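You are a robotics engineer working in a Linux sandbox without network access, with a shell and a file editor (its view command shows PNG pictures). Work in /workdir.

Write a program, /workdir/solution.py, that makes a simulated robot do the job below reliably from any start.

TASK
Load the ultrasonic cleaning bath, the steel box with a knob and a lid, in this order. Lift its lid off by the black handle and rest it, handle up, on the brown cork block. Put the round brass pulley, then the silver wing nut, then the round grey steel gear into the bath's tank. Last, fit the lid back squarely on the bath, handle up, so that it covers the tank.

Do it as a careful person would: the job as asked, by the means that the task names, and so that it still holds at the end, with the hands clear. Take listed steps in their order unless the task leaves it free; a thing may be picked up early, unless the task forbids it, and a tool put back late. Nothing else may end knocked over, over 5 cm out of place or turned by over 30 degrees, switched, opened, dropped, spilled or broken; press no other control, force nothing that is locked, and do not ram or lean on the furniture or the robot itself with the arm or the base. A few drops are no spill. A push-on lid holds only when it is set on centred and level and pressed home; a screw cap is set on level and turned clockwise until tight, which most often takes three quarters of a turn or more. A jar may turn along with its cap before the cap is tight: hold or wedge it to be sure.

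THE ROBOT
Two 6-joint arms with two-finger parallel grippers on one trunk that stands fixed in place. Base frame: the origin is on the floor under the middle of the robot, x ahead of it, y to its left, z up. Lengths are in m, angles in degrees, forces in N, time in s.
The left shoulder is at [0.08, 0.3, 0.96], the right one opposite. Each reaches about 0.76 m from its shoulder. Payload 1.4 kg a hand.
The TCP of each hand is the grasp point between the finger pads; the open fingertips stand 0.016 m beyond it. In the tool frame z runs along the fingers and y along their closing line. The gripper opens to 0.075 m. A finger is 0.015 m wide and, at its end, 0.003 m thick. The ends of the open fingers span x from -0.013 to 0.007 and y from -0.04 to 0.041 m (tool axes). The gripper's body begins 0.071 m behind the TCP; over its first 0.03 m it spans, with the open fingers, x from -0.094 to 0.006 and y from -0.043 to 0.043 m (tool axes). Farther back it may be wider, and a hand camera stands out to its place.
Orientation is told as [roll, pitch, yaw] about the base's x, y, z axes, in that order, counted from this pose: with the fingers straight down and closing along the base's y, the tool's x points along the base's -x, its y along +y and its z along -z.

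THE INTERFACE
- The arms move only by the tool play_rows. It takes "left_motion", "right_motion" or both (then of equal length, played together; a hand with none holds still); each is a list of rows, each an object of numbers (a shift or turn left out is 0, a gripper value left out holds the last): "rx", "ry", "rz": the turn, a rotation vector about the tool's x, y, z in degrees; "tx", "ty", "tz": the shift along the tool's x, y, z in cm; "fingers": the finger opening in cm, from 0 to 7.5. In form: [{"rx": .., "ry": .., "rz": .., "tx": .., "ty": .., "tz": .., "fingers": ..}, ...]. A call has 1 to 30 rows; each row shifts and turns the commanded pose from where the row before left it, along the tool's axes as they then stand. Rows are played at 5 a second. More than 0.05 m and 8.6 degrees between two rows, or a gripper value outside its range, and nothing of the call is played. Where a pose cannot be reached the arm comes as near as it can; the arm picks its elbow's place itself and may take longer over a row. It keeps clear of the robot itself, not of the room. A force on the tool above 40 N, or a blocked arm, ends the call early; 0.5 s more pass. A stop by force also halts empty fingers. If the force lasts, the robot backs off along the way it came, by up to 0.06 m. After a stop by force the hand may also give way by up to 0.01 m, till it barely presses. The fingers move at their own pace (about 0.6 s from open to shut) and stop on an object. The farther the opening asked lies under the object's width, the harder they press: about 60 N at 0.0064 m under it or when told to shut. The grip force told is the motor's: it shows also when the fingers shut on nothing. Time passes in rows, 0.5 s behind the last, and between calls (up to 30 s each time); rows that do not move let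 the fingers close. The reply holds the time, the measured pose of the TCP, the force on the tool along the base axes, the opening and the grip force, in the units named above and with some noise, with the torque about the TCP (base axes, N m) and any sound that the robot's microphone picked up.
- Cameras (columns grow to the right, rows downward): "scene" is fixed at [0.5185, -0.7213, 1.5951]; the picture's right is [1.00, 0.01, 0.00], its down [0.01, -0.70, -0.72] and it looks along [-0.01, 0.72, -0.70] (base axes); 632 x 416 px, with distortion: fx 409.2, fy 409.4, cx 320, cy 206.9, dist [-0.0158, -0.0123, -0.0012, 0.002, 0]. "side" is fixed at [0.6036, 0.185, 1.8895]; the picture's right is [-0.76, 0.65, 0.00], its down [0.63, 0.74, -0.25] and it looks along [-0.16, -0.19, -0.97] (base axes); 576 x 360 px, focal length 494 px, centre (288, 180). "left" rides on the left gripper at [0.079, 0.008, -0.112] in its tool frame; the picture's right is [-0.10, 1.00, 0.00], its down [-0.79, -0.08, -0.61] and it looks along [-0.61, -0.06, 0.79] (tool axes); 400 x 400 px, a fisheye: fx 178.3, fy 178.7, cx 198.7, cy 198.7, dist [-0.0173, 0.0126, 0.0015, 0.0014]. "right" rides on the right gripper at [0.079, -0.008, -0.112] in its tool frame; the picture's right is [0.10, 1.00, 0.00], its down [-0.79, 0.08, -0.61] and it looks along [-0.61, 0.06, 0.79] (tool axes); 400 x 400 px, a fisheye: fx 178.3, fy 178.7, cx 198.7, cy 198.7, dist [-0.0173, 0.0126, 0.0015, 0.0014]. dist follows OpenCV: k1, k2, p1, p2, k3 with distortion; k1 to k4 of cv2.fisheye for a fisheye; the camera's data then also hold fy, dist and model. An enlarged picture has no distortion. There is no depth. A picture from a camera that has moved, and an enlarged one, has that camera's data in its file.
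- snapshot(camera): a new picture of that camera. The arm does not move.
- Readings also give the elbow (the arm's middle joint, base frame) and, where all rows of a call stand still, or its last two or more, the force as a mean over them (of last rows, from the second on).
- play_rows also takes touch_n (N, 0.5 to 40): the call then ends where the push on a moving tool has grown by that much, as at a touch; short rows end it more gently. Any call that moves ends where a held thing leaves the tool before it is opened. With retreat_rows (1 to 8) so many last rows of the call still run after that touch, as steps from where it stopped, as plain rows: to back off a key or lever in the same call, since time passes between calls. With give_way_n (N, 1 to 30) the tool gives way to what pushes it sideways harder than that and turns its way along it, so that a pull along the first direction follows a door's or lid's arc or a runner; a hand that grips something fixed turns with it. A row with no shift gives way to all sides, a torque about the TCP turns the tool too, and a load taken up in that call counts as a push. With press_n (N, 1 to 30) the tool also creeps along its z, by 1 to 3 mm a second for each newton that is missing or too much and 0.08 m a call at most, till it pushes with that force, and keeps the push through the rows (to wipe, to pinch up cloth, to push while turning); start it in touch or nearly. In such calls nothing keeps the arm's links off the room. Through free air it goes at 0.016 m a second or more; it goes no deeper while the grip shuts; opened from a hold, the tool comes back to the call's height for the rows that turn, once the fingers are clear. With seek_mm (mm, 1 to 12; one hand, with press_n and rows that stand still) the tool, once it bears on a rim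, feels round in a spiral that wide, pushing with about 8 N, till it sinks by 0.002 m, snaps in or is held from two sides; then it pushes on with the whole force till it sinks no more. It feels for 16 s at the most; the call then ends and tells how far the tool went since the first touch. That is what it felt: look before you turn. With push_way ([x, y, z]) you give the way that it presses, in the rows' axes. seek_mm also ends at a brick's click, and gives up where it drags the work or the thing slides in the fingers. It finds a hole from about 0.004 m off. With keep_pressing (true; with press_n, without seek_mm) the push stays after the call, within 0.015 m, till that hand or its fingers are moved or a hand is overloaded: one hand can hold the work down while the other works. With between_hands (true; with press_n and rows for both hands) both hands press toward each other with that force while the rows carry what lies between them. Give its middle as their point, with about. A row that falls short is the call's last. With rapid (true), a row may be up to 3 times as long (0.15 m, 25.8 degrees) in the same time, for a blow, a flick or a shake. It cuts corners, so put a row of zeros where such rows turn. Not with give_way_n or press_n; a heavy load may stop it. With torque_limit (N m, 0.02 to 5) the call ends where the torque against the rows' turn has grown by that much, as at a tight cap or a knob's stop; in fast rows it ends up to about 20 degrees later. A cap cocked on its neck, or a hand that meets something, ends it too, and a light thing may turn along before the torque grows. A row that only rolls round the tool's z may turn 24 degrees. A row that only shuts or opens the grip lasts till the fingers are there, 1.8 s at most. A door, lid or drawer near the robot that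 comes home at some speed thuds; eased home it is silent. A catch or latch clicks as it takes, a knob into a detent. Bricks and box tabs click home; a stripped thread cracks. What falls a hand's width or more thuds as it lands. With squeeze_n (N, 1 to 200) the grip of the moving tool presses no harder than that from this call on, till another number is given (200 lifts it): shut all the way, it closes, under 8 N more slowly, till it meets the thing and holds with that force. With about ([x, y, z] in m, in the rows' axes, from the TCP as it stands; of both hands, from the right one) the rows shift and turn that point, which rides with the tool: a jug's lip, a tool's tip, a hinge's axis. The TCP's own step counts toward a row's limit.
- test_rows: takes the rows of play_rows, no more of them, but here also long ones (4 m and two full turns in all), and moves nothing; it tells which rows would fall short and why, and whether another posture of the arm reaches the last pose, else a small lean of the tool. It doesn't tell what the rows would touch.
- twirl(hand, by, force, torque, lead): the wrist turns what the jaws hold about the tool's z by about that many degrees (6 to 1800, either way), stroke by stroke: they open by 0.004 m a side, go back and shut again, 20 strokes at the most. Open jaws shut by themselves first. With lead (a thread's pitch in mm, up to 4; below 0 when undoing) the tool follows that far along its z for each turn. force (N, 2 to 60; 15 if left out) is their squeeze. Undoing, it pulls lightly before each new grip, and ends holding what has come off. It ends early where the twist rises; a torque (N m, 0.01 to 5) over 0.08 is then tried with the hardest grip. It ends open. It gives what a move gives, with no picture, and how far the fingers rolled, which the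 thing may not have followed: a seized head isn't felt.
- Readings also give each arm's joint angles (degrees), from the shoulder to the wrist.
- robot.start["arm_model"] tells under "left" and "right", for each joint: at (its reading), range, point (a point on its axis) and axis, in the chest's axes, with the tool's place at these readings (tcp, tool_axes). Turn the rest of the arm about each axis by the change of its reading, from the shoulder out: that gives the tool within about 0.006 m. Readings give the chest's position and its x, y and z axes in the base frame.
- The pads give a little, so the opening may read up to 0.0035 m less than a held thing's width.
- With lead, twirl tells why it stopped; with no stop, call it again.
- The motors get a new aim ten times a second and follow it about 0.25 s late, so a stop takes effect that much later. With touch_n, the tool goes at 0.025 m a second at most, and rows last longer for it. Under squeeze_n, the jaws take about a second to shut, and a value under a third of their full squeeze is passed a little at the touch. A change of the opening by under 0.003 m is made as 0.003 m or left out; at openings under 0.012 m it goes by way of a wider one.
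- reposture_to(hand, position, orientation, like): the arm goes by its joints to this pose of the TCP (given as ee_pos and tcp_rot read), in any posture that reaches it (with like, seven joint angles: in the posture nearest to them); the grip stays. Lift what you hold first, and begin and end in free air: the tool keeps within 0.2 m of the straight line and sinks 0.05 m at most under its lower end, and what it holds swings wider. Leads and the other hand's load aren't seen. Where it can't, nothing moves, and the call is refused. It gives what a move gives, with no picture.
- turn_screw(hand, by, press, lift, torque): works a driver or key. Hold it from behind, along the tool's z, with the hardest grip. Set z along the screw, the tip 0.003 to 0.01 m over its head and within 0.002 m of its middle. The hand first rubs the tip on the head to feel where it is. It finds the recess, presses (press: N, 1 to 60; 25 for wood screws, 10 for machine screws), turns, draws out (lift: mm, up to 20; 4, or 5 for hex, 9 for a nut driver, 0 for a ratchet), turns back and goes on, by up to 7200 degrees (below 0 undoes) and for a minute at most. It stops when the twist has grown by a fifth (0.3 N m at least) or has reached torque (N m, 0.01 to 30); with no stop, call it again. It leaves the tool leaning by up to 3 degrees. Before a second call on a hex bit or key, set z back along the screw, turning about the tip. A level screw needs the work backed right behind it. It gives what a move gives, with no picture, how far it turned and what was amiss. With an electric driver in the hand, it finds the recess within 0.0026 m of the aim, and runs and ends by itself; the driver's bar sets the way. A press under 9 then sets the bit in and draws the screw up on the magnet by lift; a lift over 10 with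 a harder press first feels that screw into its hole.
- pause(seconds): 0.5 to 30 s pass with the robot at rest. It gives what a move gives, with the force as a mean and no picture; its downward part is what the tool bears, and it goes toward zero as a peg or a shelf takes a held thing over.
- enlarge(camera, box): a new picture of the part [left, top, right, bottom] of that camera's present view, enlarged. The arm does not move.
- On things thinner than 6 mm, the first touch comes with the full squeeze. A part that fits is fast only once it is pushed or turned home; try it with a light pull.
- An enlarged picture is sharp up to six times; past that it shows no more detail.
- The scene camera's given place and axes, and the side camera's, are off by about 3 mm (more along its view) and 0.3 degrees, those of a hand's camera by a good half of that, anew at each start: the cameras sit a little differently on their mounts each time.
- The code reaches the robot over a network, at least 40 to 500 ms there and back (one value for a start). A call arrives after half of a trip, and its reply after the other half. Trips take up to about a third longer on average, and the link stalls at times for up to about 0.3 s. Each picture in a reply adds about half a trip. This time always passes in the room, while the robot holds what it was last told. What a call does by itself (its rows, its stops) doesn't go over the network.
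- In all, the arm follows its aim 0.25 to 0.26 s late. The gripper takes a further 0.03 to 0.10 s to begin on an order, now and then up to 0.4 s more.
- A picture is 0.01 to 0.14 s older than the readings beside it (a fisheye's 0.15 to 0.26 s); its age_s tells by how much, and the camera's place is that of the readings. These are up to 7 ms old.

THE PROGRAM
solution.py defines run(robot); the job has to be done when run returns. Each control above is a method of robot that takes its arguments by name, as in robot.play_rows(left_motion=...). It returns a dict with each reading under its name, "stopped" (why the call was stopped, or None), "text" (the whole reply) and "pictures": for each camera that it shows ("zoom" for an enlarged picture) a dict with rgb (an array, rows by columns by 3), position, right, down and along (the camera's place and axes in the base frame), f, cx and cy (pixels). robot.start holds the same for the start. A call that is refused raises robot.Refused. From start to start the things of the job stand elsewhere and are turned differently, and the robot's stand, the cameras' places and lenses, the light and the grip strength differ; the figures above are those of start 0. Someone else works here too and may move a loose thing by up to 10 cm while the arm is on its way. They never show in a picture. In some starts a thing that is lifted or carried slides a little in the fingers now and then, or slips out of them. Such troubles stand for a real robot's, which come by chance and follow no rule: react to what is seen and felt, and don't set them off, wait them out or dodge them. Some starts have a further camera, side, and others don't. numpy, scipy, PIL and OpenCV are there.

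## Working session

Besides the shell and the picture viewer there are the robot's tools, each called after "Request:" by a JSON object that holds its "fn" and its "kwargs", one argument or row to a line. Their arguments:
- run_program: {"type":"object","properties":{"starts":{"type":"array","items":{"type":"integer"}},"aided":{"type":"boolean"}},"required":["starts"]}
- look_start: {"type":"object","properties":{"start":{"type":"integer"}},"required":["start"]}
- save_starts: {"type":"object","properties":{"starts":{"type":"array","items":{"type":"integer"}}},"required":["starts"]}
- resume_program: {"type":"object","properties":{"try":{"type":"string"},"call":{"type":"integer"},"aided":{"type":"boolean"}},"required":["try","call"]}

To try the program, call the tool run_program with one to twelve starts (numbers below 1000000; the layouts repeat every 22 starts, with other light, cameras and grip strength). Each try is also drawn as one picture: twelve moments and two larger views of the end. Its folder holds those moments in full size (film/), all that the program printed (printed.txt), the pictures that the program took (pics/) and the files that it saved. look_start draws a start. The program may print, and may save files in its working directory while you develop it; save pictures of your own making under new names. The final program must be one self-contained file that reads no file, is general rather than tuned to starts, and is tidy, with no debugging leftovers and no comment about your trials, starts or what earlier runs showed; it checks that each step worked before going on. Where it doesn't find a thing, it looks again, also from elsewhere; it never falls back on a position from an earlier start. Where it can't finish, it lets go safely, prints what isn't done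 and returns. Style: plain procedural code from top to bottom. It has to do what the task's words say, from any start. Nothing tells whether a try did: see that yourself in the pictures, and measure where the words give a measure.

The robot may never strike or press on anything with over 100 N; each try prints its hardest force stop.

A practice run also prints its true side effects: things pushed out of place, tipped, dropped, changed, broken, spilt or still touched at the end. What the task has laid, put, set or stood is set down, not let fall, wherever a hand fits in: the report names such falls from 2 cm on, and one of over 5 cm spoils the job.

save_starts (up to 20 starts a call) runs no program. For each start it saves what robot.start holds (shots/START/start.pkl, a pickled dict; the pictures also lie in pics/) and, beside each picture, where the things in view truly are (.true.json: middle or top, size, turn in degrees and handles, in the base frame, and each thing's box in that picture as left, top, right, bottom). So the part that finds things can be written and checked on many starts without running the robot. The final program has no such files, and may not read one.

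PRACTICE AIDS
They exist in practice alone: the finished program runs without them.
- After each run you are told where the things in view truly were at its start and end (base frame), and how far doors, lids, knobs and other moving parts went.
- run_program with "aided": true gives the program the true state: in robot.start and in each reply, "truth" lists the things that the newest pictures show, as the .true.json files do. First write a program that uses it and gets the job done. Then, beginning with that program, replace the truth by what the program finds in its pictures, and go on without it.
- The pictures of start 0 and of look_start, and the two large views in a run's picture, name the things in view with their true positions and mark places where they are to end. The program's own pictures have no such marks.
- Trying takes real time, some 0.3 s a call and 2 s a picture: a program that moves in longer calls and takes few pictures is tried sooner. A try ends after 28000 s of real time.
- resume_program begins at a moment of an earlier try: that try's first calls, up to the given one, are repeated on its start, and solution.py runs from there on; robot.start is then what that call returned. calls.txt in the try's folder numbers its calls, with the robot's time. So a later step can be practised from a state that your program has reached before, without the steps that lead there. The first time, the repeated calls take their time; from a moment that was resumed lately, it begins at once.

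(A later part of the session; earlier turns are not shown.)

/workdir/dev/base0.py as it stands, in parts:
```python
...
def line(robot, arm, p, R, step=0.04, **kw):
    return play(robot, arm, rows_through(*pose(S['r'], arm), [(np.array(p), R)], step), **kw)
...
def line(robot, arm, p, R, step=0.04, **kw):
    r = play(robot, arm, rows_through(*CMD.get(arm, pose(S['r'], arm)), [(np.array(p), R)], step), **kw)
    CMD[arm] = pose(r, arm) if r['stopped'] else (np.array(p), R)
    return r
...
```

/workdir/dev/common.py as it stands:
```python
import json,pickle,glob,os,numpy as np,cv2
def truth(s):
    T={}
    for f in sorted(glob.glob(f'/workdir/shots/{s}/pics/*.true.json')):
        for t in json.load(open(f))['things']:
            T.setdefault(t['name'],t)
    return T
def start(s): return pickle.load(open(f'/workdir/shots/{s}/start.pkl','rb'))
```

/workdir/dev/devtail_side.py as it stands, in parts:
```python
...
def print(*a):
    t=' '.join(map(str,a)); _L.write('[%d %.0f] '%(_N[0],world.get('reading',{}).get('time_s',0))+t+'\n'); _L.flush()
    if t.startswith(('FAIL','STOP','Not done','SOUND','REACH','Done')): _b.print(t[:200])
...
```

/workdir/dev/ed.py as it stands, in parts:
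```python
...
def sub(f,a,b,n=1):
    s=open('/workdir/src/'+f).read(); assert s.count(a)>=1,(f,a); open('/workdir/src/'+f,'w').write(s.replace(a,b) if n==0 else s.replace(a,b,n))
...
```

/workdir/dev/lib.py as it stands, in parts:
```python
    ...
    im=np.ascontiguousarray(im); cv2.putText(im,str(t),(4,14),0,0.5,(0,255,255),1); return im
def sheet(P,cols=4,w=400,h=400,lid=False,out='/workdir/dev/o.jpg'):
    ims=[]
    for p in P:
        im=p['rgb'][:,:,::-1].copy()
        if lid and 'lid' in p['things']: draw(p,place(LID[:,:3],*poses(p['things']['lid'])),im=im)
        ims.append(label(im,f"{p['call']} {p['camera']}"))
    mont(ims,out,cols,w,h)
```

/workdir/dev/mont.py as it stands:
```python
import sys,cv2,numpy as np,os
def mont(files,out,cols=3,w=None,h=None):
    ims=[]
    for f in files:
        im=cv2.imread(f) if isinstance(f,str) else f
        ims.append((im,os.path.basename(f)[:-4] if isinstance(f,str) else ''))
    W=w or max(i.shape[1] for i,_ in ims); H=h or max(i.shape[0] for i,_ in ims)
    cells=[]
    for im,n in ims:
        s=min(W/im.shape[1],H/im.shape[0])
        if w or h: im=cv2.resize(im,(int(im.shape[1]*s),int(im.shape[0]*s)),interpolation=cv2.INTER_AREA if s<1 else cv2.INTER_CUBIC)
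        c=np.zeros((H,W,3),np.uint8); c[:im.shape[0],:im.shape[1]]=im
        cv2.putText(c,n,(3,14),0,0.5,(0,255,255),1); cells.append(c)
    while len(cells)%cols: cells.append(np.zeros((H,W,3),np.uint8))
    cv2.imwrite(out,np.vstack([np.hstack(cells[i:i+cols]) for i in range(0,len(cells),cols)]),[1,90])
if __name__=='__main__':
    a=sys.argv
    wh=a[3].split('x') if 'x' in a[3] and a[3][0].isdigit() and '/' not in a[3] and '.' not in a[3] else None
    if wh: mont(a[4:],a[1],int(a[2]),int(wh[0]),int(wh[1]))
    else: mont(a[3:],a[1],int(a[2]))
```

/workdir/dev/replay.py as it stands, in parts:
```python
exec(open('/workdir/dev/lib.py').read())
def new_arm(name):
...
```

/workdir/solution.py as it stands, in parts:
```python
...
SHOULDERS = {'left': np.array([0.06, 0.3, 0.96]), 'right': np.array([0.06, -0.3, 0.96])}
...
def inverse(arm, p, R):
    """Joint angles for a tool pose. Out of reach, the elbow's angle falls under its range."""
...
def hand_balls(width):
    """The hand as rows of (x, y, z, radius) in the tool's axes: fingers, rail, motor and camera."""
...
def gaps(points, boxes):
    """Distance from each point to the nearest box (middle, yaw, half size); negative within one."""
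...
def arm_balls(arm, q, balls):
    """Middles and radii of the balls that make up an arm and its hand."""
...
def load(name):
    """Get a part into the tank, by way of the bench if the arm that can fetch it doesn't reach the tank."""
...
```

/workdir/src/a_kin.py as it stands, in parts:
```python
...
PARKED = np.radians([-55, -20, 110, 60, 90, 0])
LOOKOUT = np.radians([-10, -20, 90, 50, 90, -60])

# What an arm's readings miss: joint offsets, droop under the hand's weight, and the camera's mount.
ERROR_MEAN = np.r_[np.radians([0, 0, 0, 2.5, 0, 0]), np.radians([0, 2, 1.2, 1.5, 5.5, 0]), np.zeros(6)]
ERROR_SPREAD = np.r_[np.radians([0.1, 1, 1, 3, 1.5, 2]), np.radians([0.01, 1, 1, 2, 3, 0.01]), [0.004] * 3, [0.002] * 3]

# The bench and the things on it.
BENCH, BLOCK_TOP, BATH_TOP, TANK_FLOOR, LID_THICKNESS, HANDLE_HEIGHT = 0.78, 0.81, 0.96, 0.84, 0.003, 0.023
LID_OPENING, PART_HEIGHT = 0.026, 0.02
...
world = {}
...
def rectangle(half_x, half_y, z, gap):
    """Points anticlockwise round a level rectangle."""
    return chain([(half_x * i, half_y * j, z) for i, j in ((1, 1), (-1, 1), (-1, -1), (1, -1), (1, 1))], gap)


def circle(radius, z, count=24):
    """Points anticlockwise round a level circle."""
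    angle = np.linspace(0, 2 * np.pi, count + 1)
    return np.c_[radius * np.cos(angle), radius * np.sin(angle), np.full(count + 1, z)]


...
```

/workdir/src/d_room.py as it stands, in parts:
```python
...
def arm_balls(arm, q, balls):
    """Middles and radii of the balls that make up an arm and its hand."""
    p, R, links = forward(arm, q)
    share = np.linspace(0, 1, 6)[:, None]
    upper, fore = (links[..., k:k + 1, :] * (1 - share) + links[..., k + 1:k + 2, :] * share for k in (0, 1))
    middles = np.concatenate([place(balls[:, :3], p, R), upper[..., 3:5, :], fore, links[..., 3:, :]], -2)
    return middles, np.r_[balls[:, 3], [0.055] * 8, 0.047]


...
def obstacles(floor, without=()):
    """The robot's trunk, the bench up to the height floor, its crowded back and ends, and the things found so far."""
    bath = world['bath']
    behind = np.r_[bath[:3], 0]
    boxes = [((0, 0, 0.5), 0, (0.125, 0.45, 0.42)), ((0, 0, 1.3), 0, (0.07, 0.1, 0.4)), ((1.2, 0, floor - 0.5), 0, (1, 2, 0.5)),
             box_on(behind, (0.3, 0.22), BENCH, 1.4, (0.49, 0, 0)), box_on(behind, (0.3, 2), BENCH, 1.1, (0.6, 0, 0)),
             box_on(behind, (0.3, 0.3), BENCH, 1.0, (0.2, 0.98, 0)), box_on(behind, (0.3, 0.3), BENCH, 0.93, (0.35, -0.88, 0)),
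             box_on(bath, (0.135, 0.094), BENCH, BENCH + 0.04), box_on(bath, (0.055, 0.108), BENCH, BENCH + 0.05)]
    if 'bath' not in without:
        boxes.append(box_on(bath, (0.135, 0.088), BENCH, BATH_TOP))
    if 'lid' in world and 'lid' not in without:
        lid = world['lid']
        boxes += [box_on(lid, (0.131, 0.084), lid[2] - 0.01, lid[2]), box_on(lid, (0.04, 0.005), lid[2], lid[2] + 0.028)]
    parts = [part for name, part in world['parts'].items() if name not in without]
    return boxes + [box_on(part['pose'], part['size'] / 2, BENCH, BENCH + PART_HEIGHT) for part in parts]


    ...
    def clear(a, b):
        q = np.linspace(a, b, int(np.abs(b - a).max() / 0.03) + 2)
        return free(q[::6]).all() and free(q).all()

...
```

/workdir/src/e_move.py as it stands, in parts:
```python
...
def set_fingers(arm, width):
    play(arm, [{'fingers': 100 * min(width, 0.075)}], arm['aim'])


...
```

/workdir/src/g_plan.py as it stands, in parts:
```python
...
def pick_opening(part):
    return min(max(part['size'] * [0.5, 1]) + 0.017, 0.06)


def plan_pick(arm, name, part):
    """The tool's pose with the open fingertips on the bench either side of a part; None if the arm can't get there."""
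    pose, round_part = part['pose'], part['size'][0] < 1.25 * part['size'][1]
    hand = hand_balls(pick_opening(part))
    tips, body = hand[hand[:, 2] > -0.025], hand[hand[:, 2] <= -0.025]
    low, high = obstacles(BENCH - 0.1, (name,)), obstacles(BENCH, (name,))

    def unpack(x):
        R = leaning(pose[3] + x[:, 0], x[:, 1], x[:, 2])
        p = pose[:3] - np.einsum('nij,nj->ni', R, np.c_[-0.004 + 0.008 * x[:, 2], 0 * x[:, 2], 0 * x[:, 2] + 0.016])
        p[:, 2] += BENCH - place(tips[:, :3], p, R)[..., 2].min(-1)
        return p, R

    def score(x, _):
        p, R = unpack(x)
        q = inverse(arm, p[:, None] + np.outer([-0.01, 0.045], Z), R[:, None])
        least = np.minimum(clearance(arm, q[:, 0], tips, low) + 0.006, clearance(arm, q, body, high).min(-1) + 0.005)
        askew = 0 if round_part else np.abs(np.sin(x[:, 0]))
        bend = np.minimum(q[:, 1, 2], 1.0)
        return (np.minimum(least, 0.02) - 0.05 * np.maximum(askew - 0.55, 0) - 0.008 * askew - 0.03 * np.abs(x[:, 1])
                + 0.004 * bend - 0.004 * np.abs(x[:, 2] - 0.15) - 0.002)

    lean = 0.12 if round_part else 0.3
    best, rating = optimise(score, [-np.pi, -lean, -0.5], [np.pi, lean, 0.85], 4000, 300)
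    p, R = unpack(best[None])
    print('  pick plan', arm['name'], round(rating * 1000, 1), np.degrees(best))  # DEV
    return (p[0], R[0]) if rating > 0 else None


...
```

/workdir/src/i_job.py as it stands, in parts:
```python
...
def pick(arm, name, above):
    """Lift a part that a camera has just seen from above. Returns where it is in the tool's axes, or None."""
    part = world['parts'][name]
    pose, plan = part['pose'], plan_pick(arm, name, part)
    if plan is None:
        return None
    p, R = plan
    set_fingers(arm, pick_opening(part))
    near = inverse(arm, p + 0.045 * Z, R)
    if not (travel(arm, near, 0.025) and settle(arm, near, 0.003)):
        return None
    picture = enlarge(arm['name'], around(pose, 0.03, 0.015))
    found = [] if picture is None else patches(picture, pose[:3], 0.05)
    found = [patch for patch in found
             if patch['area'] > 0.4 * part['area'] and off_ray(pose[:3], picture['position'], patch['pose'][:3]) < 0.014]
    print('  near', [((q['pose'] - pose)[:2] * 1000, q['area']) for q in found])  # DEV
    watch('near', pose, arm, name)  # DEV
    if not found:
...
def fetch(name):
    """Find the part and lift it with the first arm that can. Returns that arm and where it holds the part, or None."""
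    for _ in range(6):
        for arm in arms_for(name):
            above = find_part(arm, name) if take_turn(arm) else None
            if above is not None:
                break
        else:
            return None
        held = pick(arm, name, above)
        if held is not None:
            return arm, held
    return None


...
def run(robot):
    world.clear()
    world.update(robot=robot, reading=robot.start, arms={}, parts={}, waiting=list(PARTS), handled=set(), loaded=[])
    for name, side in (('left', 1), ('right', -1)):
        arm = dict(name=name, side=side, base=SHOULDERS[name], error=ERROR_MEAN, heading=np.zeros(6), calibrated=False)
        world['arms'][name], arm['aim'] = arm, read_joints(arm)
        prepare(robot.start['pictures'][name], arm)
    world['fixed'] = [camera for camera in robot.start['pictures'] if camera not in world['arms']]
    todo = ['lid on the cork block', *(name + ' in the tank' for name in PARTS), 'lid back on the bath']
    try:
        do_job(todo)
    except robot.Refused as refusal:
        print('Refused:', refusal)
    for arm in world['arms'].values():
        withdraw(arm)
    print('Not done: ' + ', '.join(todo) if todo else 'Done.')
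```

Request:
{"fn": "run_program", "kwargs": {
  "starts": [0]
}}

```text
start 0: the program ran to its end; ended at 89 s after 450 calls; force stops 0; side effects: none; picture: runs/027_start0/film.png
truly, at the start (base frame, m): bath lid middle [0.59, 0.01, 0.976], turned -90.0 degrees; sanding block middle [0.541, 0.22, 0.795], turned -99.0 degrees; brass pulley middle [0.63, -0.264, 0.79], turned 68.0 degrees; wing nut middle [0.533, -0.197, 0.79], turned -122.0 degrees; steel gear middle [0.606, -0.343, 0.789], turned -12.0 degrees; ultrasonic bath middle [0.602, 0.01, 0.87], turned -90.0 degrees; ultrasonic bath power button middle [0.512, -0.085, 0.806], slid to -0.0 (shut 0.0, open 0.002); ultrasonic bath timer knob middle [0.506, -0.024, 0.812], turned to 0.0 degrees (shut 0.0, open 270.0); large screwdriver middle [0.594, 0.593, 0.792], turned -112.0 degrees; bath plug middle [0.702, -0.144, 0.8], turned -85.0 degrees; t-handle key middle [0.645, 0.535, 0.784], turned -35.0 degrees; digital scale tare button middle [0.759, -0.28, 0.799], slid to -0.0 (shut 0.0, open 0.002); bath cord middle [0.696, -0.095, 0.794]; sheet offcut middle [0.746, 0.455, 0.781], turned -90.0 degrees; small screwdriver middle [0.589, 0.656, 0.786], turned -128.0 degrees; aluminium bar middle [0.795, 0.289, 0.791], turned 87.0 degrees
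truly, at the end (base frame, m): bath lid middle [0.59, 0.01, 0.976], turned -90.0 degrees; sanding block middle [0.541, 0.22, 0.795], turned -99.0 degrees; brass pulley middle [0.63, -0.264, 0.79], turned 68.0 degrees; wing nut middle [0.533, -0.197, 0.79], turned -122.0 degrees; steel gear middle [0.606, -0.343, 0.789], turned -12.0 degrees; ultrasonic bath middle [0.602, 0.01, 0.87], turned -90.0 degrees; ultrasonic bath power button middle [0.512, -0.085, 0.806], slid to -0.0 (shut 0.0, open 0.002); ultrasonic bath timer knob middle [0.506, -0.024, 0.812], turned to 0.0 degrees (shut 0.0, open 270.0); large screwdriver middle [0.594, 0.593, 0.792], turned -112.0 degrees; bath plug middle [0.702, -0.144, 0.8], turned -85.0 degrees; t-handle key middle [0.645, 0.535, 0.784], turned -35.0 degrees; digital scale tare button middle [0.759, -0.28, 0.799], slid to -0.0 (shut 0.0, open 0.002); bath cord middle [0.696, -0.095, 0.794]; sheet offcut middle [0.746, 0.455, 0.781], turned -90.0 degrees; small screwdriver middle [0.589, 0.656, 0.786], turned -128.0 degrees; aluminium bar middle [0.795, 0.289, 0.791], turned 87.0 degrees
truly, parts that move: ultrasonic bath power button slides from 0 (shut) to 2 (open) mm: -0 at the start, -0 to -0 on the way, -0 at the end; ultrasonic bath timer knob turns from 0 (shut) to 270 (open) degrees: 0 at the start, 0 to 0 on the way, 0 at the end; digital scale tare button slides from 0 (shut) to 2 (open) mm: -0 at the start, -0 to -0 on the way, -0 at the end
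450
```

```bash
cd /workdir && cp dev/final_v2.py solution.py && cat > /tmp/pz.py <<'E'
exec(open('/workdir/dev/lib.py').read())
import pickle,re,collections
D=pickle.load(open('/workdir/runs/027_start0/probe.pkl','rb'))
print(collections.Counter(re.sub(r'[-\d.]+','#',t)[:110] for *_,t in D).most_common(8))
rows=[]
for name,p,R,t in D:
    m=re.search(r"short: row 9 \(row 9: the arm would meet the robot's body; short by ([\d.]+) m and ([\d.]+)",t)
    side=1 if name=='left' else -1
    arm=dict(name=name,side=side,base=SHOULDERS[name])
    if m or 'every' in t:
        d=float(m[1]) if m else 0
        pp=p+d*X; q=inverse(arm,pp,R); pts,rad=arm_balls(arm,q,hand_balls(0.075))
        g=gaps(pts,[((0,0,0.5),0,(0.125,0.45,0.42)),((0,0,1.3),0,(0.07,0.1,0.4))])-rad; k=g.argmin()
        rows.append((d,g[k],k,*pts[k],float(m[2]) if m else -1,side))
rows=np.array(rows); n=len(hand_balls(0.075)); print(len(rows),n)
np.set_printoptions(precision=3,suppress=True,linewidth=200)
for k in np.unique(rows[:,2]):
    r=rows[rows[:,2]==k]; print(int(k),hand_balls(0.075)[int(k)] if k<n else 'arm',len(r),'gap',np.percentile(r[:,1],[0,25,50,75,100]),'free',(r[:,6]<0).sum())
r=rows[rows[:,2]==n-2]
print(r[np.argsort(r[:,5])][::max(1,len(r)//60)])
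E
python3 /tmp/pz.py
```

```text
[('every row is in reach', 238), ("right hand would fall short: row # (row #: the arm would meet the robot's body; short by # m and # degrees; no", 160), ("left hand would fall short: row # (row #: the arm would meet the robot's body; short by # m and # degrees; no ", 50), ("right hand would fall short: row # (row #: the arm would meet the robot's body; short by # m and # degrees; an", 2)]
450 135
0 [ 0.008  0.065 -0.05   0.   ] 25 gap [-0.019  0.015  0.028  0.037  0.039] free 3
1 [ 0.007  0.06  -0.039  0.   ] 3 gap [0.011 0.015 0.019 0.022 0.025] free 0
2 [ 0.007  0.056 -0.028  0.   ] 1 gap [-0.009 -0.009 -0.009 -0.009 -0.009] free 0
3 [ 0.006  0.052 -0.017  0.   ] 4 gap [-0.017 -0.011 -0.005  0.002  0.007] free 1
4 [ 0.005  0.049 -0.006  0.   ] 4 gap [-0.012 -0.012 -0.008 -0.     0.01 ] free 2
5 [0.005 0.044 0.005 0.   ] 3 gap [-0.012 -0.011 -0.011 -0.008 -0.006] free 2
6 [0.004 0.041 0.016 0.   ] 5 gap [-0.015 -0.011 -0.01   0.041  0.041] free 3
10 [-0.027  0.046 -0.002  0.   ] 2 gap [-0.017 -0.015 -0.014 -0.013 -0.012] free 2
11 [-0.035  0.049 -0.01   0.   ] 1 gap [-0.013 -0.013 -0.013 -0.013 -0.013] free 1
12 [-0.042  0.052 -0.019  0.   ] 1 gap [-0.008 -0.008 -0.008 -0.008 -0.008] free 0
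13 [-0.05   0.054 -0.028  0.   ] 1 gap [-0.001 -0.001 -0.001 -0.001 -0.001] free 0
15 [-0.07   0.059 -0.037  0.   ] 1 gap [-0.011 -0.011 -0.011 -0.011 -0.011] free 0
17 [-0.09   0.065 -0.046  0.   ] 1 gap [0.03 0.03 0.03 0.03 0.03] free 0
28 [ 0.008 -0.065 -0.05   0.   ] 13 gap [0.016 0.021 0.032 0.037 0.047] free 0
29 [ 0.007 -0.06  -0.039  0.   ] 8 gap [-0.01  -0.006  0.001  0.008  0.037] free 1
30 [ 0.007 -0.056 -0.028  0.   ] 5 gap [-0.016 -0.014 -0.011  0.009  0.067] free 3
31 [ 0.006 -0.052 -0.017  0.   ] 5 gap [-0.016 -0.004  0.005  0.01   0.027] free 1
32 [ 0.005 -0.049 -0.006  0.   ] 6 gap [-0.015 -0.012 -0.008  0.002  0.013] free 3
33 [ 0.005 -0.044  0.005  0.   ] 3 gap [-0.017 -0.016 -0.014 -0.001  0.013] free 2
34 [ 0.004 -0.041  0.016  0.   ] 9 gap [-0.017 -0.016 -0.013  0.03   0.042] free 5
38 [-0.027 -0.046 -0.002  0.   ] 1 gap [-0.015 -0.015 -0.015 -0.015 -0.015] free 1
43 [-0.07  -0.059 -0.037  0.   ] 3 gap [-0.006 -0.003 -0.001  0.015  0.032] free 0
45 [-0.09  -0.065 -0.046  0.   ] 2 gap [-0.01   0.001  0.013  0.025  0.037] free 1
56 [ 0.008  0.062 -0.057  0.   ] 9 gap [-0.015 -0.013 -0.002  0.011  0.029] free 2
60 [-0.044  0.062 -0.057  0.   ] 1 gap [0.031 0.031 0.031 0.031 0.031] free 0
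64 [-0.096  0.062 -0.057  0.   ] 4 gap [-0.018 -0.01  -0.004  0.01   0.037] free 1
80 [-0.005 -0.062 -0.057  0.   ] 1 gap [-0.011 -0.011 -0.011 -0.011 -0.011] free 1
81 [ 0.008 -0.062 -0.057  0.   ] 5 gap [-0.006 -0.002  0.008  0.013  0.025] free 0
91 [ 0.008  0.045 -0.08   0.   ] 1 gap [-0.01 -0.01 -0.01 -0.01 -0.01] free 1
130 [ 0.044  0.    -0.117  0.01 ] 1 gap [0.012 0.012 0.012 0.012 0.012] free 0
133 [ 0.086  0.    -0.118  0.025] 276 gap [-0.02  -0.015 -0.012  0.012  0.071] free 168
137 arm 11 gap [-0.021 -0.013 -0.01   0.011  0.024] free 7
138 arm 3 gap [-0.013 -0.     0.013  0.018  0.023] free 1
139 arm 2 gap [-0.003 -0.     0.003  0.005  0.008] free 0
140 arm 7 gap [-0.014 -0.014 -0.012 -0.012 -0.011] free 7
141 arm 6 gap [-0.017 -0.014 -0.014 -0.011 -0.008] free 5
142 arm 10 gap [-0.017 -0.012 -0.011 -0.011  0.027] free 8
143 arm 6 gap [-0.022 -0.021 -0.021 -0.017 -0.014] free 6
[[  0.053   0.038 133.      0.188  -0.013   0.798   0.     -1.   ]
 [  0.038   0.027 133.      0.177   0.025   0.817   0.      1.   ]
 [  0.042   0.022 133.      0.172  -0.446   0.837   0.     -1.   ]
 [  0.039   0.024 133.      0.174   0.029   0.846   0.      1.   ]
 [  0.05    0.038 133.      0.188   0.244   0.851   0.      1.   ]
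 [  0.045   0.032 133.      0.182   0.163   0.854   0.      1.   ]
 [  0.042   0.031 133.      0.181  -0.204   0.86    0.     -1.   ]
 [  0.036   0.023 133.      0.173  -0.351   0.861   0.     -1.   ]
 [  0.038   0.022 133.      0.172   0.01    0.868   0.      1.   ]
 [  0.021   0.01  133.      0.16    0.107   0.872   0.      1.   ]
 [  0.     -0.01  133.      0.14   -0.446   0.876  -1.     -1.   ]
 [  0.     -0.013 133.      0.137  -0.257   0.88   -1.     -1.   ]
 [  0.     -0.014 133.      0.136   0.017   0.882  -1.      1.   ]
 [  0.     -0.018 133.      0.132  -0.156   0.883  -1.     -1.   ]
 [  0.     -0.013 133.      0.137   0.128   0.884  -1.      1.   ]
 [  0.     -0.019 133.      0.131  -0.408   0.889  -1.     -1.   ]
 [  0.     -0.015 133.      0.135  -0.292   0.892  -1.     -1.   ]
 [  0.     -0.013 133.      0.137   0.339   0.896  -1.      1.   ]
 [  0.     -0.014 133.      0.136   0.035   0.899  -1.      1.   ]
 [  0.     -0.016 133.      0.134  -0.421   0.9    -1.     -1.   ]
 [  0.     -0.017 133.      0.133  -0.437   0.902  -1.     -1.   ]
 [  0.     -0.018 133.      0.132   0.008   0.903  -1.     -1.   ]
 [  0.     -0.012 133.      0.138  -0.185   0.905  -1.     -1.   ]
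 [  0.     -0.014 133.      0.136   0.171   0.905  -1.      1.   ]
 [  0.     -0.016 133.      0.134   0.153   0.906  -1.      1.   ]
 [  0.     -0.015 133.      0.135   0.333   0.907  -1.      1.   ]
 [  0.     -0.017 133.      0.133   0.044   0.91   -1.      1.   ]
 [  0.     -0.011 133.      0.139   0.12    0.912  -1.      1.   ]
 [  0.005  -0.014 133.      0.136  -0.128   0.912   0.     -1.   ]
 [  0.     -0.02  133.      0.13   -0.238   0.916  -1.     -1.   ]
 [  0.     -0.012 133.      0.138  -0.137   0.917  -1.     -1.   ]
 [  0.     -0.011 133.      0.139  -0.203   0.918  -1.     -1.   ]
 [  0.     -0.017 133.      0.133  -0.435   0.919  -1.     -1.   ]
 [  0.     -0.018 133.      0.132  -0.441   0.921  -1.     -1.   ]
 [  0.     -0.013 133.      0.137   0.005   0.921  -1.     -1.   ]
 [  0.     -0.01  133.      0.14    0.043   0.922  -1.      1.   ]
 [  0.     -0.016 133.      0.134   0.402   0.924  -1.      1.   ]
 [  0.     -0.012 133.      0.136   0.109   0.926  -1.     -1.   ]
 [  0.     -0.014 133.      0.132   0.118   0.929  -1.      1.   ]
 [  0.     -0.015 133.      0.128   0.224   0.929  -1.      1.   ]
 [  0.     -0.014 133.      0.129  -0.346   0.931  -1.     -1.   ]
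 [  0.023   0.006 133.      0.154  -0.206   0.932   0.     -1.   ]
 [  0.     -0.012 133.      0.128  -0.37    0.933  -1.     -1.   ]
 [  0.032   0.012 133.      0.159  -0.264   0.934   0.     -1.   ]
 [  0.     -0.01  133.      0.127   0.082   0.935  -1.      1.   ]
 [  0.     -0.014 133.      0.081   0.041   0.937  -1.     -1.   ]
 [  0.     -0.018 133.      0.077   0.021   0.941  -1.     -1.   ]
 [  0.115   0.001 133.      0.14   -0.32    0.941   0.     -1.   ]
 [  0.079  -0.002 133.      0.104   0.354   0.943   0.      1.   ]
 [  0.068   0.003 133.      0.134   0.292   0.947   0.      1.   ]
 [  0.076   0.008 133.      0.143   0.296   0.948   0.      1.   ]
 [  0.     -0.011 133.      0.084  -0.1     0.951  -1.     -1.   ]
 [  0.     -0.011 133.      0.069  -0.114   0.954  -1.     -1.   ]
 [  0.     -0.018 133.      0.077   0.04    0.958  -1.      1.   ]
 [  0.085   0.014 133.      0.125  -0.354   0.959   0.     -1.   ]
 [  0.059   0.021 133.      0.141  -0.204   0.963   0.     -1.   ]
 [  0.122   0.022 133.      0.135  -0.337   0.966   0.     -1.   ]
 [  0.106   0.031 133.      0.14   -0.285   0.974   0.     -1.   ]
 [  0.119   0.04  133.      0.145   0.301   0.982   0.      1.   ]
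 [  0.     -0.019 133.      0.076   0.02    0.988  -1.      1.   ]
 [  0.085   0.051 133.      0.142  -0.299   0.994   0.     -1.   ]
 [  0.     -0.016 133.      0.079   0.013   0.997  -1.     -1.   ]
 [  0.039   0.029 133.      0.124   0.067   1.001   0.     -1.   ]
 [  0.     -0.019 133.      0.076   0.085   1.009  -1.      1.   ]
 [  0.     -0.012 133.      0.083  -0.029   1.02   -1.      1.   ]
 [  0.     -0.012 133.      0.083  -0.058   1.022  -1.      1.   ]
 [  0.     -0.011 133.      0.084  -0.022   1.029  -1.     -1.   ]
 [  0.     -0.017 133.      0.078  -0.031   1.043  -1.     -1.   ]
 [  0.     -0.014 133.      0.081  -0.087   1.06   -1.     -1.   ]]
```

```bash
cd /workdir && cat > /tmp/pz2.py <<'E'
exec(open('/workdir/dev/lib.py').read())
import pickle,re,collections
D=pickle.load(open('/workdir/runs/027_start0/probe.pkl','rb'))
S=[]
for name,p,R,t in D:
    m=re.search(r"short: row 9 \(row 9: the arm would meet the robot's body; short by ([\d.]+) m and ([\d.]+)",t)
    side=1 if name=='left' else -1
    arm=dict(name=name,side=side,base=SHOULDERS[name])
    d=float(m[1]) if m else 0
    pp=p+d*X; q=inverse(arm,pp,R); pts,rad=arm_balls(arm,q,hand_balls(0.075))
    S.append((bool(m),pts*[1,-side,1],rad,pp,R,q,side))
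pickle.dump(S,open('/tmp/S.pkl','wb'))
im=np.full((900,1500,3),255,np.uint8)
def xz(p): return (int(50+(p[0]+0.05)*1500),int(880-(p[2]-0.68)*1500))
def xy(p): return (int(780+(p[0]+0.05)*1500),int(880-(p[1]+0.65)*1000))
for hit,pts,rad,*_ in S:
    for k in list(range(0,120))+[133]:
        col=(255,0,0) if k==133 else (150,150,150)
        if k==133 and hit: col=(0,0,255)
        if abs(pts[k,1])<0.45: cv2.circle(im,xz(pts[k]),3 if k==133 else 1,col,-1)
        if pts[k,2]<0.87: cv2.circle(im,xy(pts[k]),3 if k==133 else 1,col,-1)
cv2.rectangle(im,xz((-0.05,0,0.7)),xz((0.125,0,0.92)),(0,160,0),1)
cv2.rectangle(im,xy((-0.05,-0.45,0.7)),xy((0.125,0.45,0.92)),(0,160,0),1)
for x in np.arange(0,0.4,0.05): cv2.putText(im,'%.2f'%x,(xz((x,0,0.7))[0],895),0,0.4,(0,0,0)); cv2.line(im,xz((x,0,0.68)),xz((x,0,0.69)),(0,0,0))
for z in np.arange(0.7,1.25,0.05): cv2.putText(im,'%.2f'%z,(0,xz((0,0,z))[1]),0,0.4,(0,0,0))
cv2.imwrite('/workdir/dev/o.jpg',im)
E
python3 /tmp/pz2.py
```

```text
(no output)
```

View /workdir/dev/o.jpg

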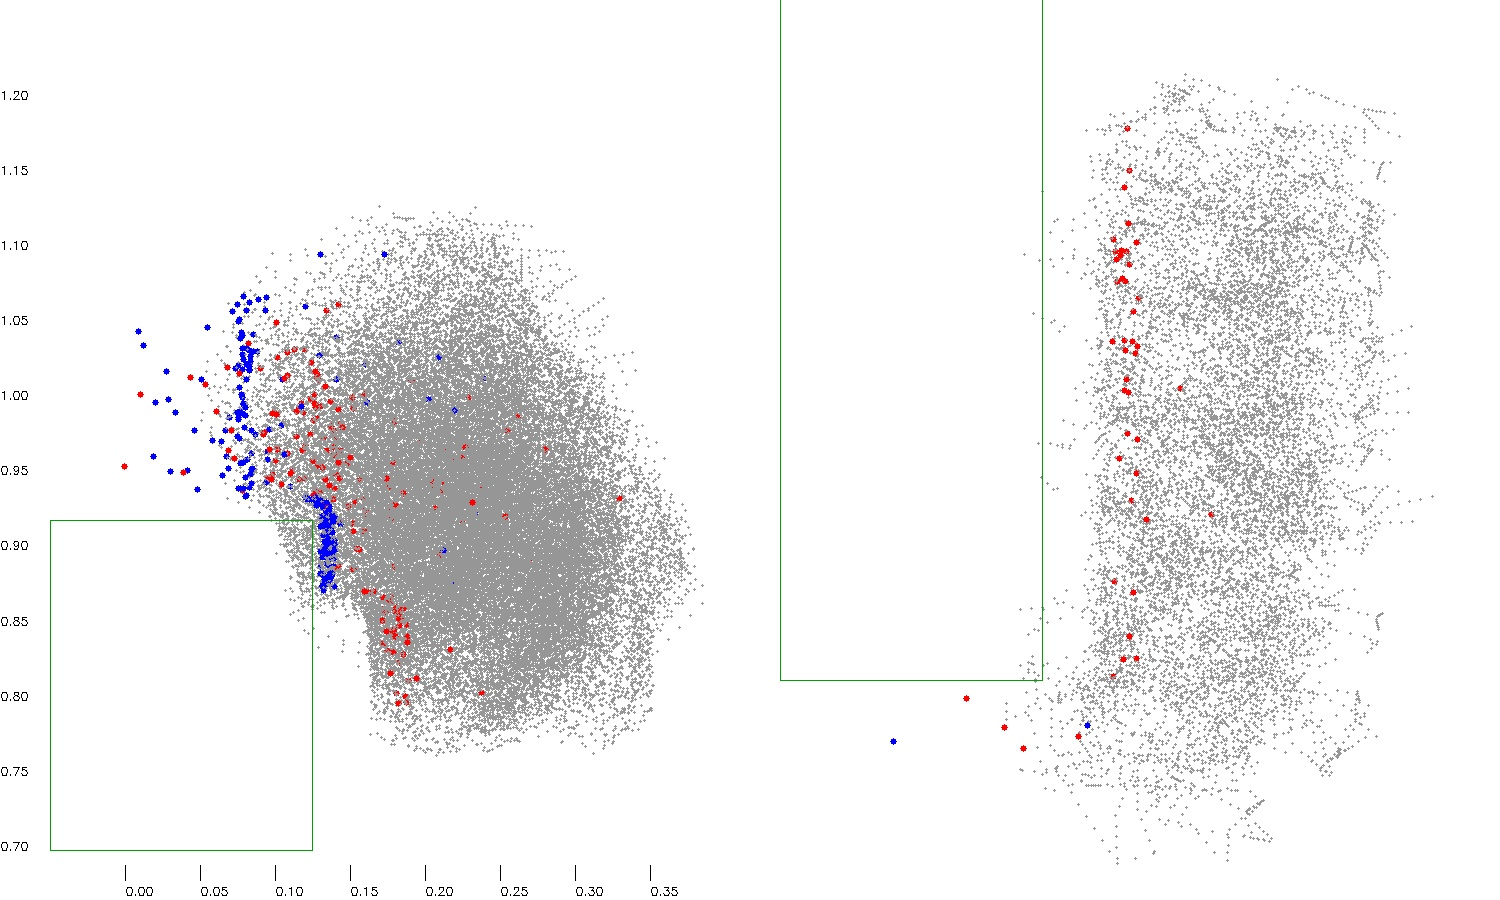

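```bash
cd /workdir && cat > /tmp/pz3.py <<'E'
exec(open('/workdir/dev/lib.py').read())
import pickle
np.set_printoptions(precision=3,suppress=True,linewidth=200)
S=pickle.load(open('/tmp/S.pkl','rb'))
hit=np.array([s[0] for s in S]); P=np.array([s[1] for s in S]); rad=S[0][2]
def ev(boxes,show=False):
    g=(gaps(P,boxes)-rad); G=g.min(-1)
    print('hits gap pct',np.percentile(G[hit],[0,10,50,75,90,95,100]),' free',np.percentile(G[~hit],[0,5,25,50]))
    if show:
        for i in np.nonzero(hit&(G>0.006))[0]: k=g[i].argmin(); print(round(G[i],3),k,P[i,k],'cam',P[i,133],np.degrees(S[i][5]).round())
ev([((0,0,0.5),0,(0.125,0.45,0.42)),((0,0,1.3),0,(0.07,0.1,0.4))])
ev([((0,0,0.5),0,(0.163,0.47,0.365)),((0,0,1.3),0,(0.07,0.1,0.4))])
ev([((0,0,0.5),0,(0.163,0.47,0.365)),((0,0,1.3),0,(0.07,0.1,0.44))]+[((0.06,0.3*s,0.9),0,(0.065,0.065,0.11)) for s in (1,-1)],True)
E
python3 /tmp/pz3.py
```

```text
hits gap pct [-0.014 -0.006  0.02   0.031  0.038  0.041  0.071]  free [-0.022 -0.019 -0.016 -0.014]
hits gap pct [-0.026 -0.009 -0.     0.005  0.033  0.053  0.102]  free [-0.023 -0.019 -0.014 -0.003]
hits gap pct [-0.036 -0.019 -0.004 -0.001  0.002  0.003  0.005]  free [-0.023 -0.019 -0.015 -0.011]
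```

```bash
cd /workdir && cp -r src src_bak6 && grep -n "obstacles(" src/*.py | cut -c1-170 && cat dev/t_moved.py && cat dev/t_plan.py | head -60 && cat src/f_look.py
```

```text
src/d_room.py:58:def obstacles(floor, without=()):
src/e_move.py:134:    path = route(arm, true_joints(arm), goal, np.vstack([hand_balls(opening(arm)), carried]), obstacles(BENCH + 0.025), margin)
src/f_look.py:66:    q = q[clearance(arm, q, hand_balls(0.075), obstacles(BENCH + 0.05)) > 0.065][:250]
src/g_plan.py:12:    balls, boxes, here = hand_balls(opening(arm)), obstacles(BENCH + 0.025), true_joints(arm)
src/g_plan.py:45:    hand, boxes = hand_balls(LID_OPENING), obstacles(BENCH + 0.01, ('lid',))
src/g_plan.py:89:    low, high = obstacles(BENCH - 0.1, (name,)), obstacles(BENCH, (name,))
src/g_plan.py:128:    boxes = (tank_walls() + obstacles(BENCH + 0.025)[2:5]
src/h_find.py:191:    spots = spots[gaps(spots[:, :3], obstacles(BENCH - 0.1, (name,))) > 0.06]
exec(open('/workdir/dev/replay.py').read())
import re
cases=[]
for run in sorted(glob.glob('/workdir/runs/01[6-9]*')+glob.glob('/workdir/runs/02[03]*')):
    calls=[int(m) for m in re.findall(r'\[(\d+) \d+\]   near lid',open(run+'/dev.txt').read())]
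    for p in pics(run[9:]):
        if p['call'] in calls and p.get('model')=='fisheye': cases.append((f"{run[14:]}:{p['call']}",p,p['things']['lid']))
run='021_start102'; arm=new_arm('left'); recal(run,arm,LID,np.array([0.59,0.01,0.963,-np.pi/2,0,0]))
for b in (278,287): cases.append((f'102:{b}',saved(run,b,arm,0.026),np.array([0.509,0.331,0.813,np.radians(-75.5),0,0])))
def scores(picture,lid):
    seen, score = fit_outline([picture], LID, lid, [0.015, 0.015, 0, 0.06, 0, 0], coarse=0.006)
    handle, hs = fit_outline([picture], HANDLE, seen, [0.008, 0.008, 0, 0, 0, 0], coarse=0.004)
    wide=fit_outline([picture], LID, lid, [0.11, 0.11, 0, 0.6, 0, 0], first=20000)[1]
    sz=fit_outline([picture], LID, lid, [0.015, 0.015, 0.008, 0.06, 0, 0], coarse=0.006)[1]
    wz=fit_outline([picture], LID, lid, [0.11, 0.11, 0.008, 0.6, 0, 0], first=20000)[1]
    return score,hs,wide,sz,wz
rng=np.random.default_rng(1); out=[]
for tag,p,lid in cases:
    a=rng.uniform(0,2*np.pi) if rng.random()<0.5 else lid[3]+np.pi*rng.integers(2)+rng.normal()*0.15; d=rng.uniform(0.04,0.1)
    out.append((tag,scores(p,lid),scores(p,lid+[d*np.cos(a),d*np.sin(a),0,rng.normal()*0.1,0,0])))
pickle.dump(out,open('/tmp/moved.pkl','wb'))
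S,M=np.array([o[1] for o in out]),np.array([o[2] for o in out]); print(len(S))
for name,f in (('now',lambda s:s[:,2]-s[:,0]),('local z',lambda s:s[:,2]-s[:,3]),('both z',lambda s:s[:,4]-s[:,3])):
    print(name,'in place, top',np.sort(f(S))[-4:].round(3).tolist(),'displaced with a handle seen, lowest',np.sort(f(M)[M[:,1]>=0.12])[:8].round(3).tolist(),(M[:,1]>=0.12).sum())
print(S[-2:].round(2).tolist())
exec(open('/workdir/dev/lib.py').read())
SIZES={'brass pulley':(0.036,0.036),'wing nut':(0.039,0.013),'steel gear':(0.04,0.04)}
GRIP={'brass pulley':0.0323,'wing nut':0.0116,'steel gear':0.0366}
def setup(s):
    T=truth(s); st=start(s); world.clear(); world.update(reading=st,arms={},loaded=[],parts={},handled=[],waiting=list(PARTS))
    for name,side in (('left',1),('right',-1)):
        arm=world['arms'][name]=dict(name=name,side=side,base=np.array([0.06,0.3*side,0.96]),error=ERROR_MEAN.copy(),heading=np.zeros(6),calibrated=True)
        prepare(st['pictures'][name],arm)
    P=lambda n,z:np.r_[T[n]['centre'][:2],z,np.radians(T[n]['yaw']),0,0]
    world['bath']=P('ultrasonic bath',0.96); world['lid']=P('bath lid',0.963); world['block']=P('sanding block',0.81)
    for n in PARTS: world['parts'][n]=dict(pose=P(n,0.79),size=np.array(SIZES[n]))
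if __name__=='__main__':
  for s in map(int,sys.argv[2:]):
    setup(s); L,R=world['arms']['left'],world['arms']['right']; print(s); t=time.time()
    if sys.argv[1]=='lid':
        g,tg=plan_lid(L,world['lid'],world['block']+[0,0,0.003,0,0,0],(0.04,0.015))
        plan_lid(L,tg,world['lid'],(0,0))
    if sys.argv[1]=='pick':
        del world['lid']
        for n in PARTS:
            for a in ((R,L) if world['bath'][1]>0.15 else (R,)): plan_pick(a,n,world['parts'][n])
    print('  %.1fs'%(time.time()-t),flush=True)


# ---------------------------------------------------------------- looking

def prepare(picture, arm=None):
    """A picture with its camera's true pose, and the pixels masked that its own hand or the lens's rim hides."""
    picture = dict(picture, position=np.array(picture['position']), hidden=np.zeros(picture['rgb'].shape[:2], bool),
                   axes=np.array([picture['right'], picture['down'], picture['along']]).T)
    if arm is not None:
        p, R = read_pose(arm)
        body = np.vstack([rectangle(0.052, 0.055, -0.05, 0.02) - 0.044 * X, circle(0.04, -0.14) - 0.044 * X])
        for points in (finger(opening(arm), 1), finger(opening(arm), -1), body):
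            picture['hidden'] |= cover(picture, place(np.vstack([points + 0.002 * step for step in (X, -X, Y, -Y, Z)]), p, R))
        if picture.get('model') == 'fisheye':
            rows, columns = np.indices(picture['hidden'].shape)
            picture['hidden'] |= np.hypot(columns - picture['cx'], rows - picture['cy']) > 0.475 * len(rows)
        picture['joints'] = read_joints(arm)
        arm['mount'] = R.T @ (picture['position'] - p), R.T @ picture['axes']
        picture['position'], picture['axes'] = camera_pose(arm, picture['joints'], arm['mount'], arm['error'])
    return picture


def snapshot(camera):
    return prepare(world['robot'].snapshot(camera=camera)['pictures'][camera], world['arms'].get(camera))


def enlarge(camera, points):
    """An enlarged picture of the space round these points, or None if the camera doesn't face it."""
    arm, frame = world['arms'].get(camera), prepare(world['robot'].start['pictures'][camera])
    if arm is not None:
        frame['position'], frame['axes'] = camera_pose(arm, read_joints(arm), arm['mount'], arm['error'])
    pixels, size = project(frame, points), frame['rgb'].shape[1::-1]
    low, high = np.clip(pixels.min(0), 0, size).astype(int), np.clip(pixels.max(0) + 1, 0, size).astype(int)
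    if (high - low).min() < 10:
        return None
    return prepare(world['robot'].enlarge(camera=camera, box=np.r_[low, high].tolist())['pictures']['zoom'], arm)


def around(pose, reach, rise=0.02):
    """Points that enclose the space within reach of a pose."""
    return np.vstack([circle(reach, z) for z in (-rise, rise)]) + pose[:3]


def fixed_pictures(points):
    """Enlarged pictures of the space round these points, from each fixed camera that faces it."""
    pictures = [enlarge(camera, points) for camera in world['fixed']]
    return [picture for picture in pictures if picture is not None]


def sight(arm, q, points):
    """For a hand camera at joints q: by what angle each point lies within its free view, and the rays to the points."""
    p, R, _ = forward(arm, q)
    rays = points - (p + R @ arm['mount'][0])[..., None, :]
    own = rays @ R / np.linalg.norm(rays, axis=-1, keepdims=True)
    off_axis = np.arccos(np.clip(own @ arm['mount'][1][:, 2], -1, 1))
    return np.minimum(1.05 - off_axis, np.arctan2(own[..., 0], own[..., 2]) + 0.5), rays


def survey_postures(arm, target, count):
    """Postures as unlike each other as can be, from all of which the hand camera looks down at the target."""
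    q = np.radians(RNG.uniform([-40, -40, 30, -60, 35, -100], [75, 70, 140, 80, 145, 100], (60000, 6)))
    q = q[sight(arm, q, target)[0][:, 0] > 0.25]
    rays = sight(arm, q, target)[1][:, 0]
    distance = np.linalg.norm(rays, axis=1)
    q = q[np.argsort(2 * np.maximum(distance - 0.33, 0) - np.minimum(-rays[:, 2] / distance, 0.6))[:4000]]
    q = q[clearance(arm, q, hand_balls(0.075), obstacles(BENCH + 0.05)) > 0.065][:250]
    chosen = list(q[:1])
    while 0 < len(chosen) < count:
        chosen.append(q[np.linalg.norm((q[:, None] - chosen) * [2, 1, 1, 1, 1, 0.5], axis=-1).min(1).argmax()])
    return sorted(chosen, key=lambda q: q[5])


def calibrate(arm, outline, pose):
    """Learn the errors of an arm's readings from its own camera, then tie the arm to a thing whose pose is known."""
    pictures = []
    for _ in range(3):
        for q in survey_postures(arm, pose[:3], 8):
            if travel(arm, q):
                pictures.append(snapshot(arm['name']))
        if len(pictures) < 5:
            continue
        arm['error'], matches = fit_arm_error(arm, pictures)
        for picture in pictures:
            picture['position'], picture['axes'] = camera_pose(arm, picture['joints'], arm['mount'], arm['error'])
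        seen, score = fit_outline(pictures, outline, pose, [0.045, 0.045, 0.03, 0.06, 0, 0])
        arm['error'][0] -= arm['side'] * (pose[3] - seen[3])
        arm['base'] = pose[:3] - turn(Z, pose[3] - seen[3]) @ (seen[:3] - arm['base'])
        arm['calibrated'] = matches > 150 and score > 0.15
        print('calib', arm['name'], matches, round(score, 2), (pose - seen)[:4] * [1000, 1000, 1000, 57.3], np.degrees(arm['error'][:6]))  # DEV
        if arm['calibrated']:
            break
    return arm['calibrated']
```

```bash
cd /workdir && python3 - <<'E'
exec(open('dev/ed.py').read())
sub('a_kin.py',"""LOOKOUT = np.radians([-10, -20, 90, 50, 90, -60])
""","""LOOKOUT = np.radians([-10, -20, 90, 50, 90, -60])

# The room that the arms leave round the robot itself, as boxes (middle, yaw, half size): stand, mast and the arms' feet.
TRUNK = [((0, 0, 0.5), 0, (0.172, 0.475, 0.372)), ((0, 0, 1.3), 0, (0.07, 0.1, 0.45)),
         *((shoulder - 0.06 * Z, 0, (0.068, 0.068, 0.11)) for shoulder in SHOULDERS.values())]
""")
sub('d_room.py',"""    boxes = [((0, 0, 0.5), 0, (0.125, 0.45, 0.42)), ((0, 0, 1.3), 0, (0.07, 0.1, 0.4)), ((1.2, 0, floor - 0.5), 0, (1, 2, 0.5)),
""","""    boxes = [((1.2, 0, floor - 0.5), 0, (1, 2, 0.5)),
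""")
sub('d_room.py','''"""The robot's trunk, the bench up to the height floor, its crowded back and ends, and the things found so far."""''','''"""The bench up to the height floor, its crowded back and ends, the things found so far, and the robot's trunk."""''')
sub('d_room.py',"""BENCH + PART_HEIGHT) for part in parts]""","""BENCH + PART_HEIGHT) for part in parts] + TRUNK""")
sub('d_room.py',"upper[..., 3:5, :]","upper[..., 4:5, :]")
sub('d_room.py',"[0.055] * 8","[0.055] * 7")
sub('g_plan.py',"obstacles(BENCH + 0.025)[2:5]","obstacles(BENCH + 0.025)[:3]")
sub('g_plan.py',"""        return (np.minimum(least, 0.02) - 0.05 * np.maximum(askew - 0.55, 0) - 0.008 * askew - 0.03 * np.abs(x[:, 1])
                + 0.004 * bend - 0.004 * np.abs(x[:, 2] - 0.15) - 0.002)
""","""        repeats = sum(np.linalg.norm(R - failed, axis=(1, 2)) < 0.5 for failed in world['failed picks'])
        return (np.minimum(least, 0.02) - 0.05 * np.maximum(askew - 0.55, 0) - 0.008 * askew - 0.03 * np.abs(x[:, 1])
                + 0.004 * bend - 0.004 * np.abs(x[:, 2] - 0.15) - 0.002) / (1 + repeats)
""")
sub('g_plan.py','''either side of a part; None if the arm can't get there."""''','''either side of a part; None if the arm can't get there.

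    Tool axes like those of the picks that have just failed count for less.
    """''')
sub('i_job.py',"""    p, R = plan
    set_fingers(arm, pick_opening(part))
    near =""","""    p, R = plan
    world['failed picks'].append(R)
    set_fingers(arm, pick_opening(part))
    near =""")
sub('i_job.py',"""        if held is not None:
            return arm, held
""","""        if held is not None:
            world['failed picks'].clear()
            return arm, held
""")
E
sed -i "s/world\['failed picks'\]/world['tried']/g; s/for failed in/for tried in/; s/R - failed/R - tried/; s/Tool axes like those of the picks that have just failed count for less./Tool axes like those already tried in vain count for less./" src/g_plan.py src/i_job.py
sed -i "s/handled=set(), loaded=\[\])/handled=set(), tried=[], loaded=[])/" src/i_job.py
sed -i "s/loaded=\[\],parts/loaded=[],tried=[],parts/" dev/t_plan.py
grep -n "tried" src/*.py; sed -n 58,72p src/d_room.py; cat dev/lib.py | head -30
```

```text
src/g_plan.py:87:    Tool axes like those already tried in vain count for less.
src/g_plan.py:106:        repeats = sum(np.linalg.norm(R - tried, axis=(1, 2)) < 0.5 for tried in world['tried'])
src/i_job.py:165:    world['tried'].append(R)
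src/i_job.py:282:            world['tried'].clear()
src/i_job.py:363:    world.update(robot=robot, reading=robot.start, arms={}, parts={}, waiting=list(PARTS), handled=set(), tried=[], loaded=[])
def obstacles(floor, without=()):
    """The bench up to the height floor, its crowded back and ends, the things found so far, and the robot's trunk."""
    bath = world['bath']
    behind = np.r_[bath[:3], 0]
    boxes = [((1.2, 0, floor - 0.5), 0, (1, 2, 0.5)),
             box_on(behind, (0.3, 0.22), BENCH, 1.4, (0.49, 0, 0)), box_on(behind, (0.3, 2), BENCH, 1.1, (0.6, 0, 0)),
             box_on(behind, (0.3, 0.3), BENCH, 1.0, (0.2, 0.98, 0)), box_on(behind, (0.3, 0.3), BENCH, 0.93, (0.35, -0.88, 0)),
             box_on(bath, (0.135, 0.094), BENCH, BENCH + 0.04), box_on(bath, (0.055, 0.108), BENCH, BENCH + 0.05)]
    if 'bath' not in without:
        boxes.append(box_on(bath, (0.135, 0.088), BENCH, BATH_TOP))
    if 'lid' in world and 'lid' not in without:
        lid = world['lid']
        boxes += [box_on(lid, (0.131, 0.084), lid[2] - 0.01, lid[2]), box_on(lid, (0.04, 0.005), lid[2], lid[2] + 0.028)]
    parts = [part for name, part in world['parts'].items() if name not in without]
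    return boxes + [box_on(part['pose'], part['size'] / 2, BENCH, BENCH + PART_HEIGHT) for part in parts] + TRUNK
import sys,pickle,time,glob,json; sys.path.insert(0,'/workdir/dev')
from common import *
from mont import mont
for f in sorted(glob.glob('/workdir/src/[a-w]_*.py')): exec(compile(open(f).read(),f,'exec'))
np.set_printoptions(linewidth=220,suppress=True,precision=1)
def prep(pic):
    return dict(pic,position=np.array(pic['position']),axes=np.array([pic['right'],pic['down'],pic['along']]).T,hidden=np.zeros(pic['rgb'].shape[:2],bool))
def draw(pic,pts,col=(0,0,255),im=None,k=1):
    if im is None: im=cv2.resize(pic['rgb'][:,:,::-1],None,fx=k,fy=k,interpolation=cv2.INTER_CUBIC)
    for u,v in (project(pic,pts)+0.5)*k-0.5: cv2.circle(im,(int(round(u)),int(round(v))),1,col,-1)
    return im
def pics(run):
    if not str(run).startswith('runs') : run=sorted(glob.glob(f'/workdir/runs/{run}*'))[-1]
    P=[p for p in pickle.load(open(run+'/pics.pkl','rb')) if 'jpg' in p]
    for p in P:
        p['rgb']=cv2.imdecode(p['jpg'],1); h,w=p['rgb'].shape[:2]; p['hidden']=np.unpackbits(p['hidden'])[:h*w].reshape(h,w)>0
    return P
def label(im,t):
    im=np.ascontiguousarray(im); cv2.putText(im,str(t),(4,14),0,0.5,(0,255,255),1); return im
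def sheet(P,cols=4,w=400,h=400,lid=False,out='/workdir/dev/o.jpg'):
    ims=[]
    for p in P:
        im=p['rgb'][:,:,::-1].copy()
        if lid and 'lid' in p['things']: draw(p,place(LID[:,:3],*poses(p['things']['lid'])),im=im)
        ims.append(label(im,f"{p['call']} {p['camera']}"))
    mont(ims,out,cols,w,h)
```

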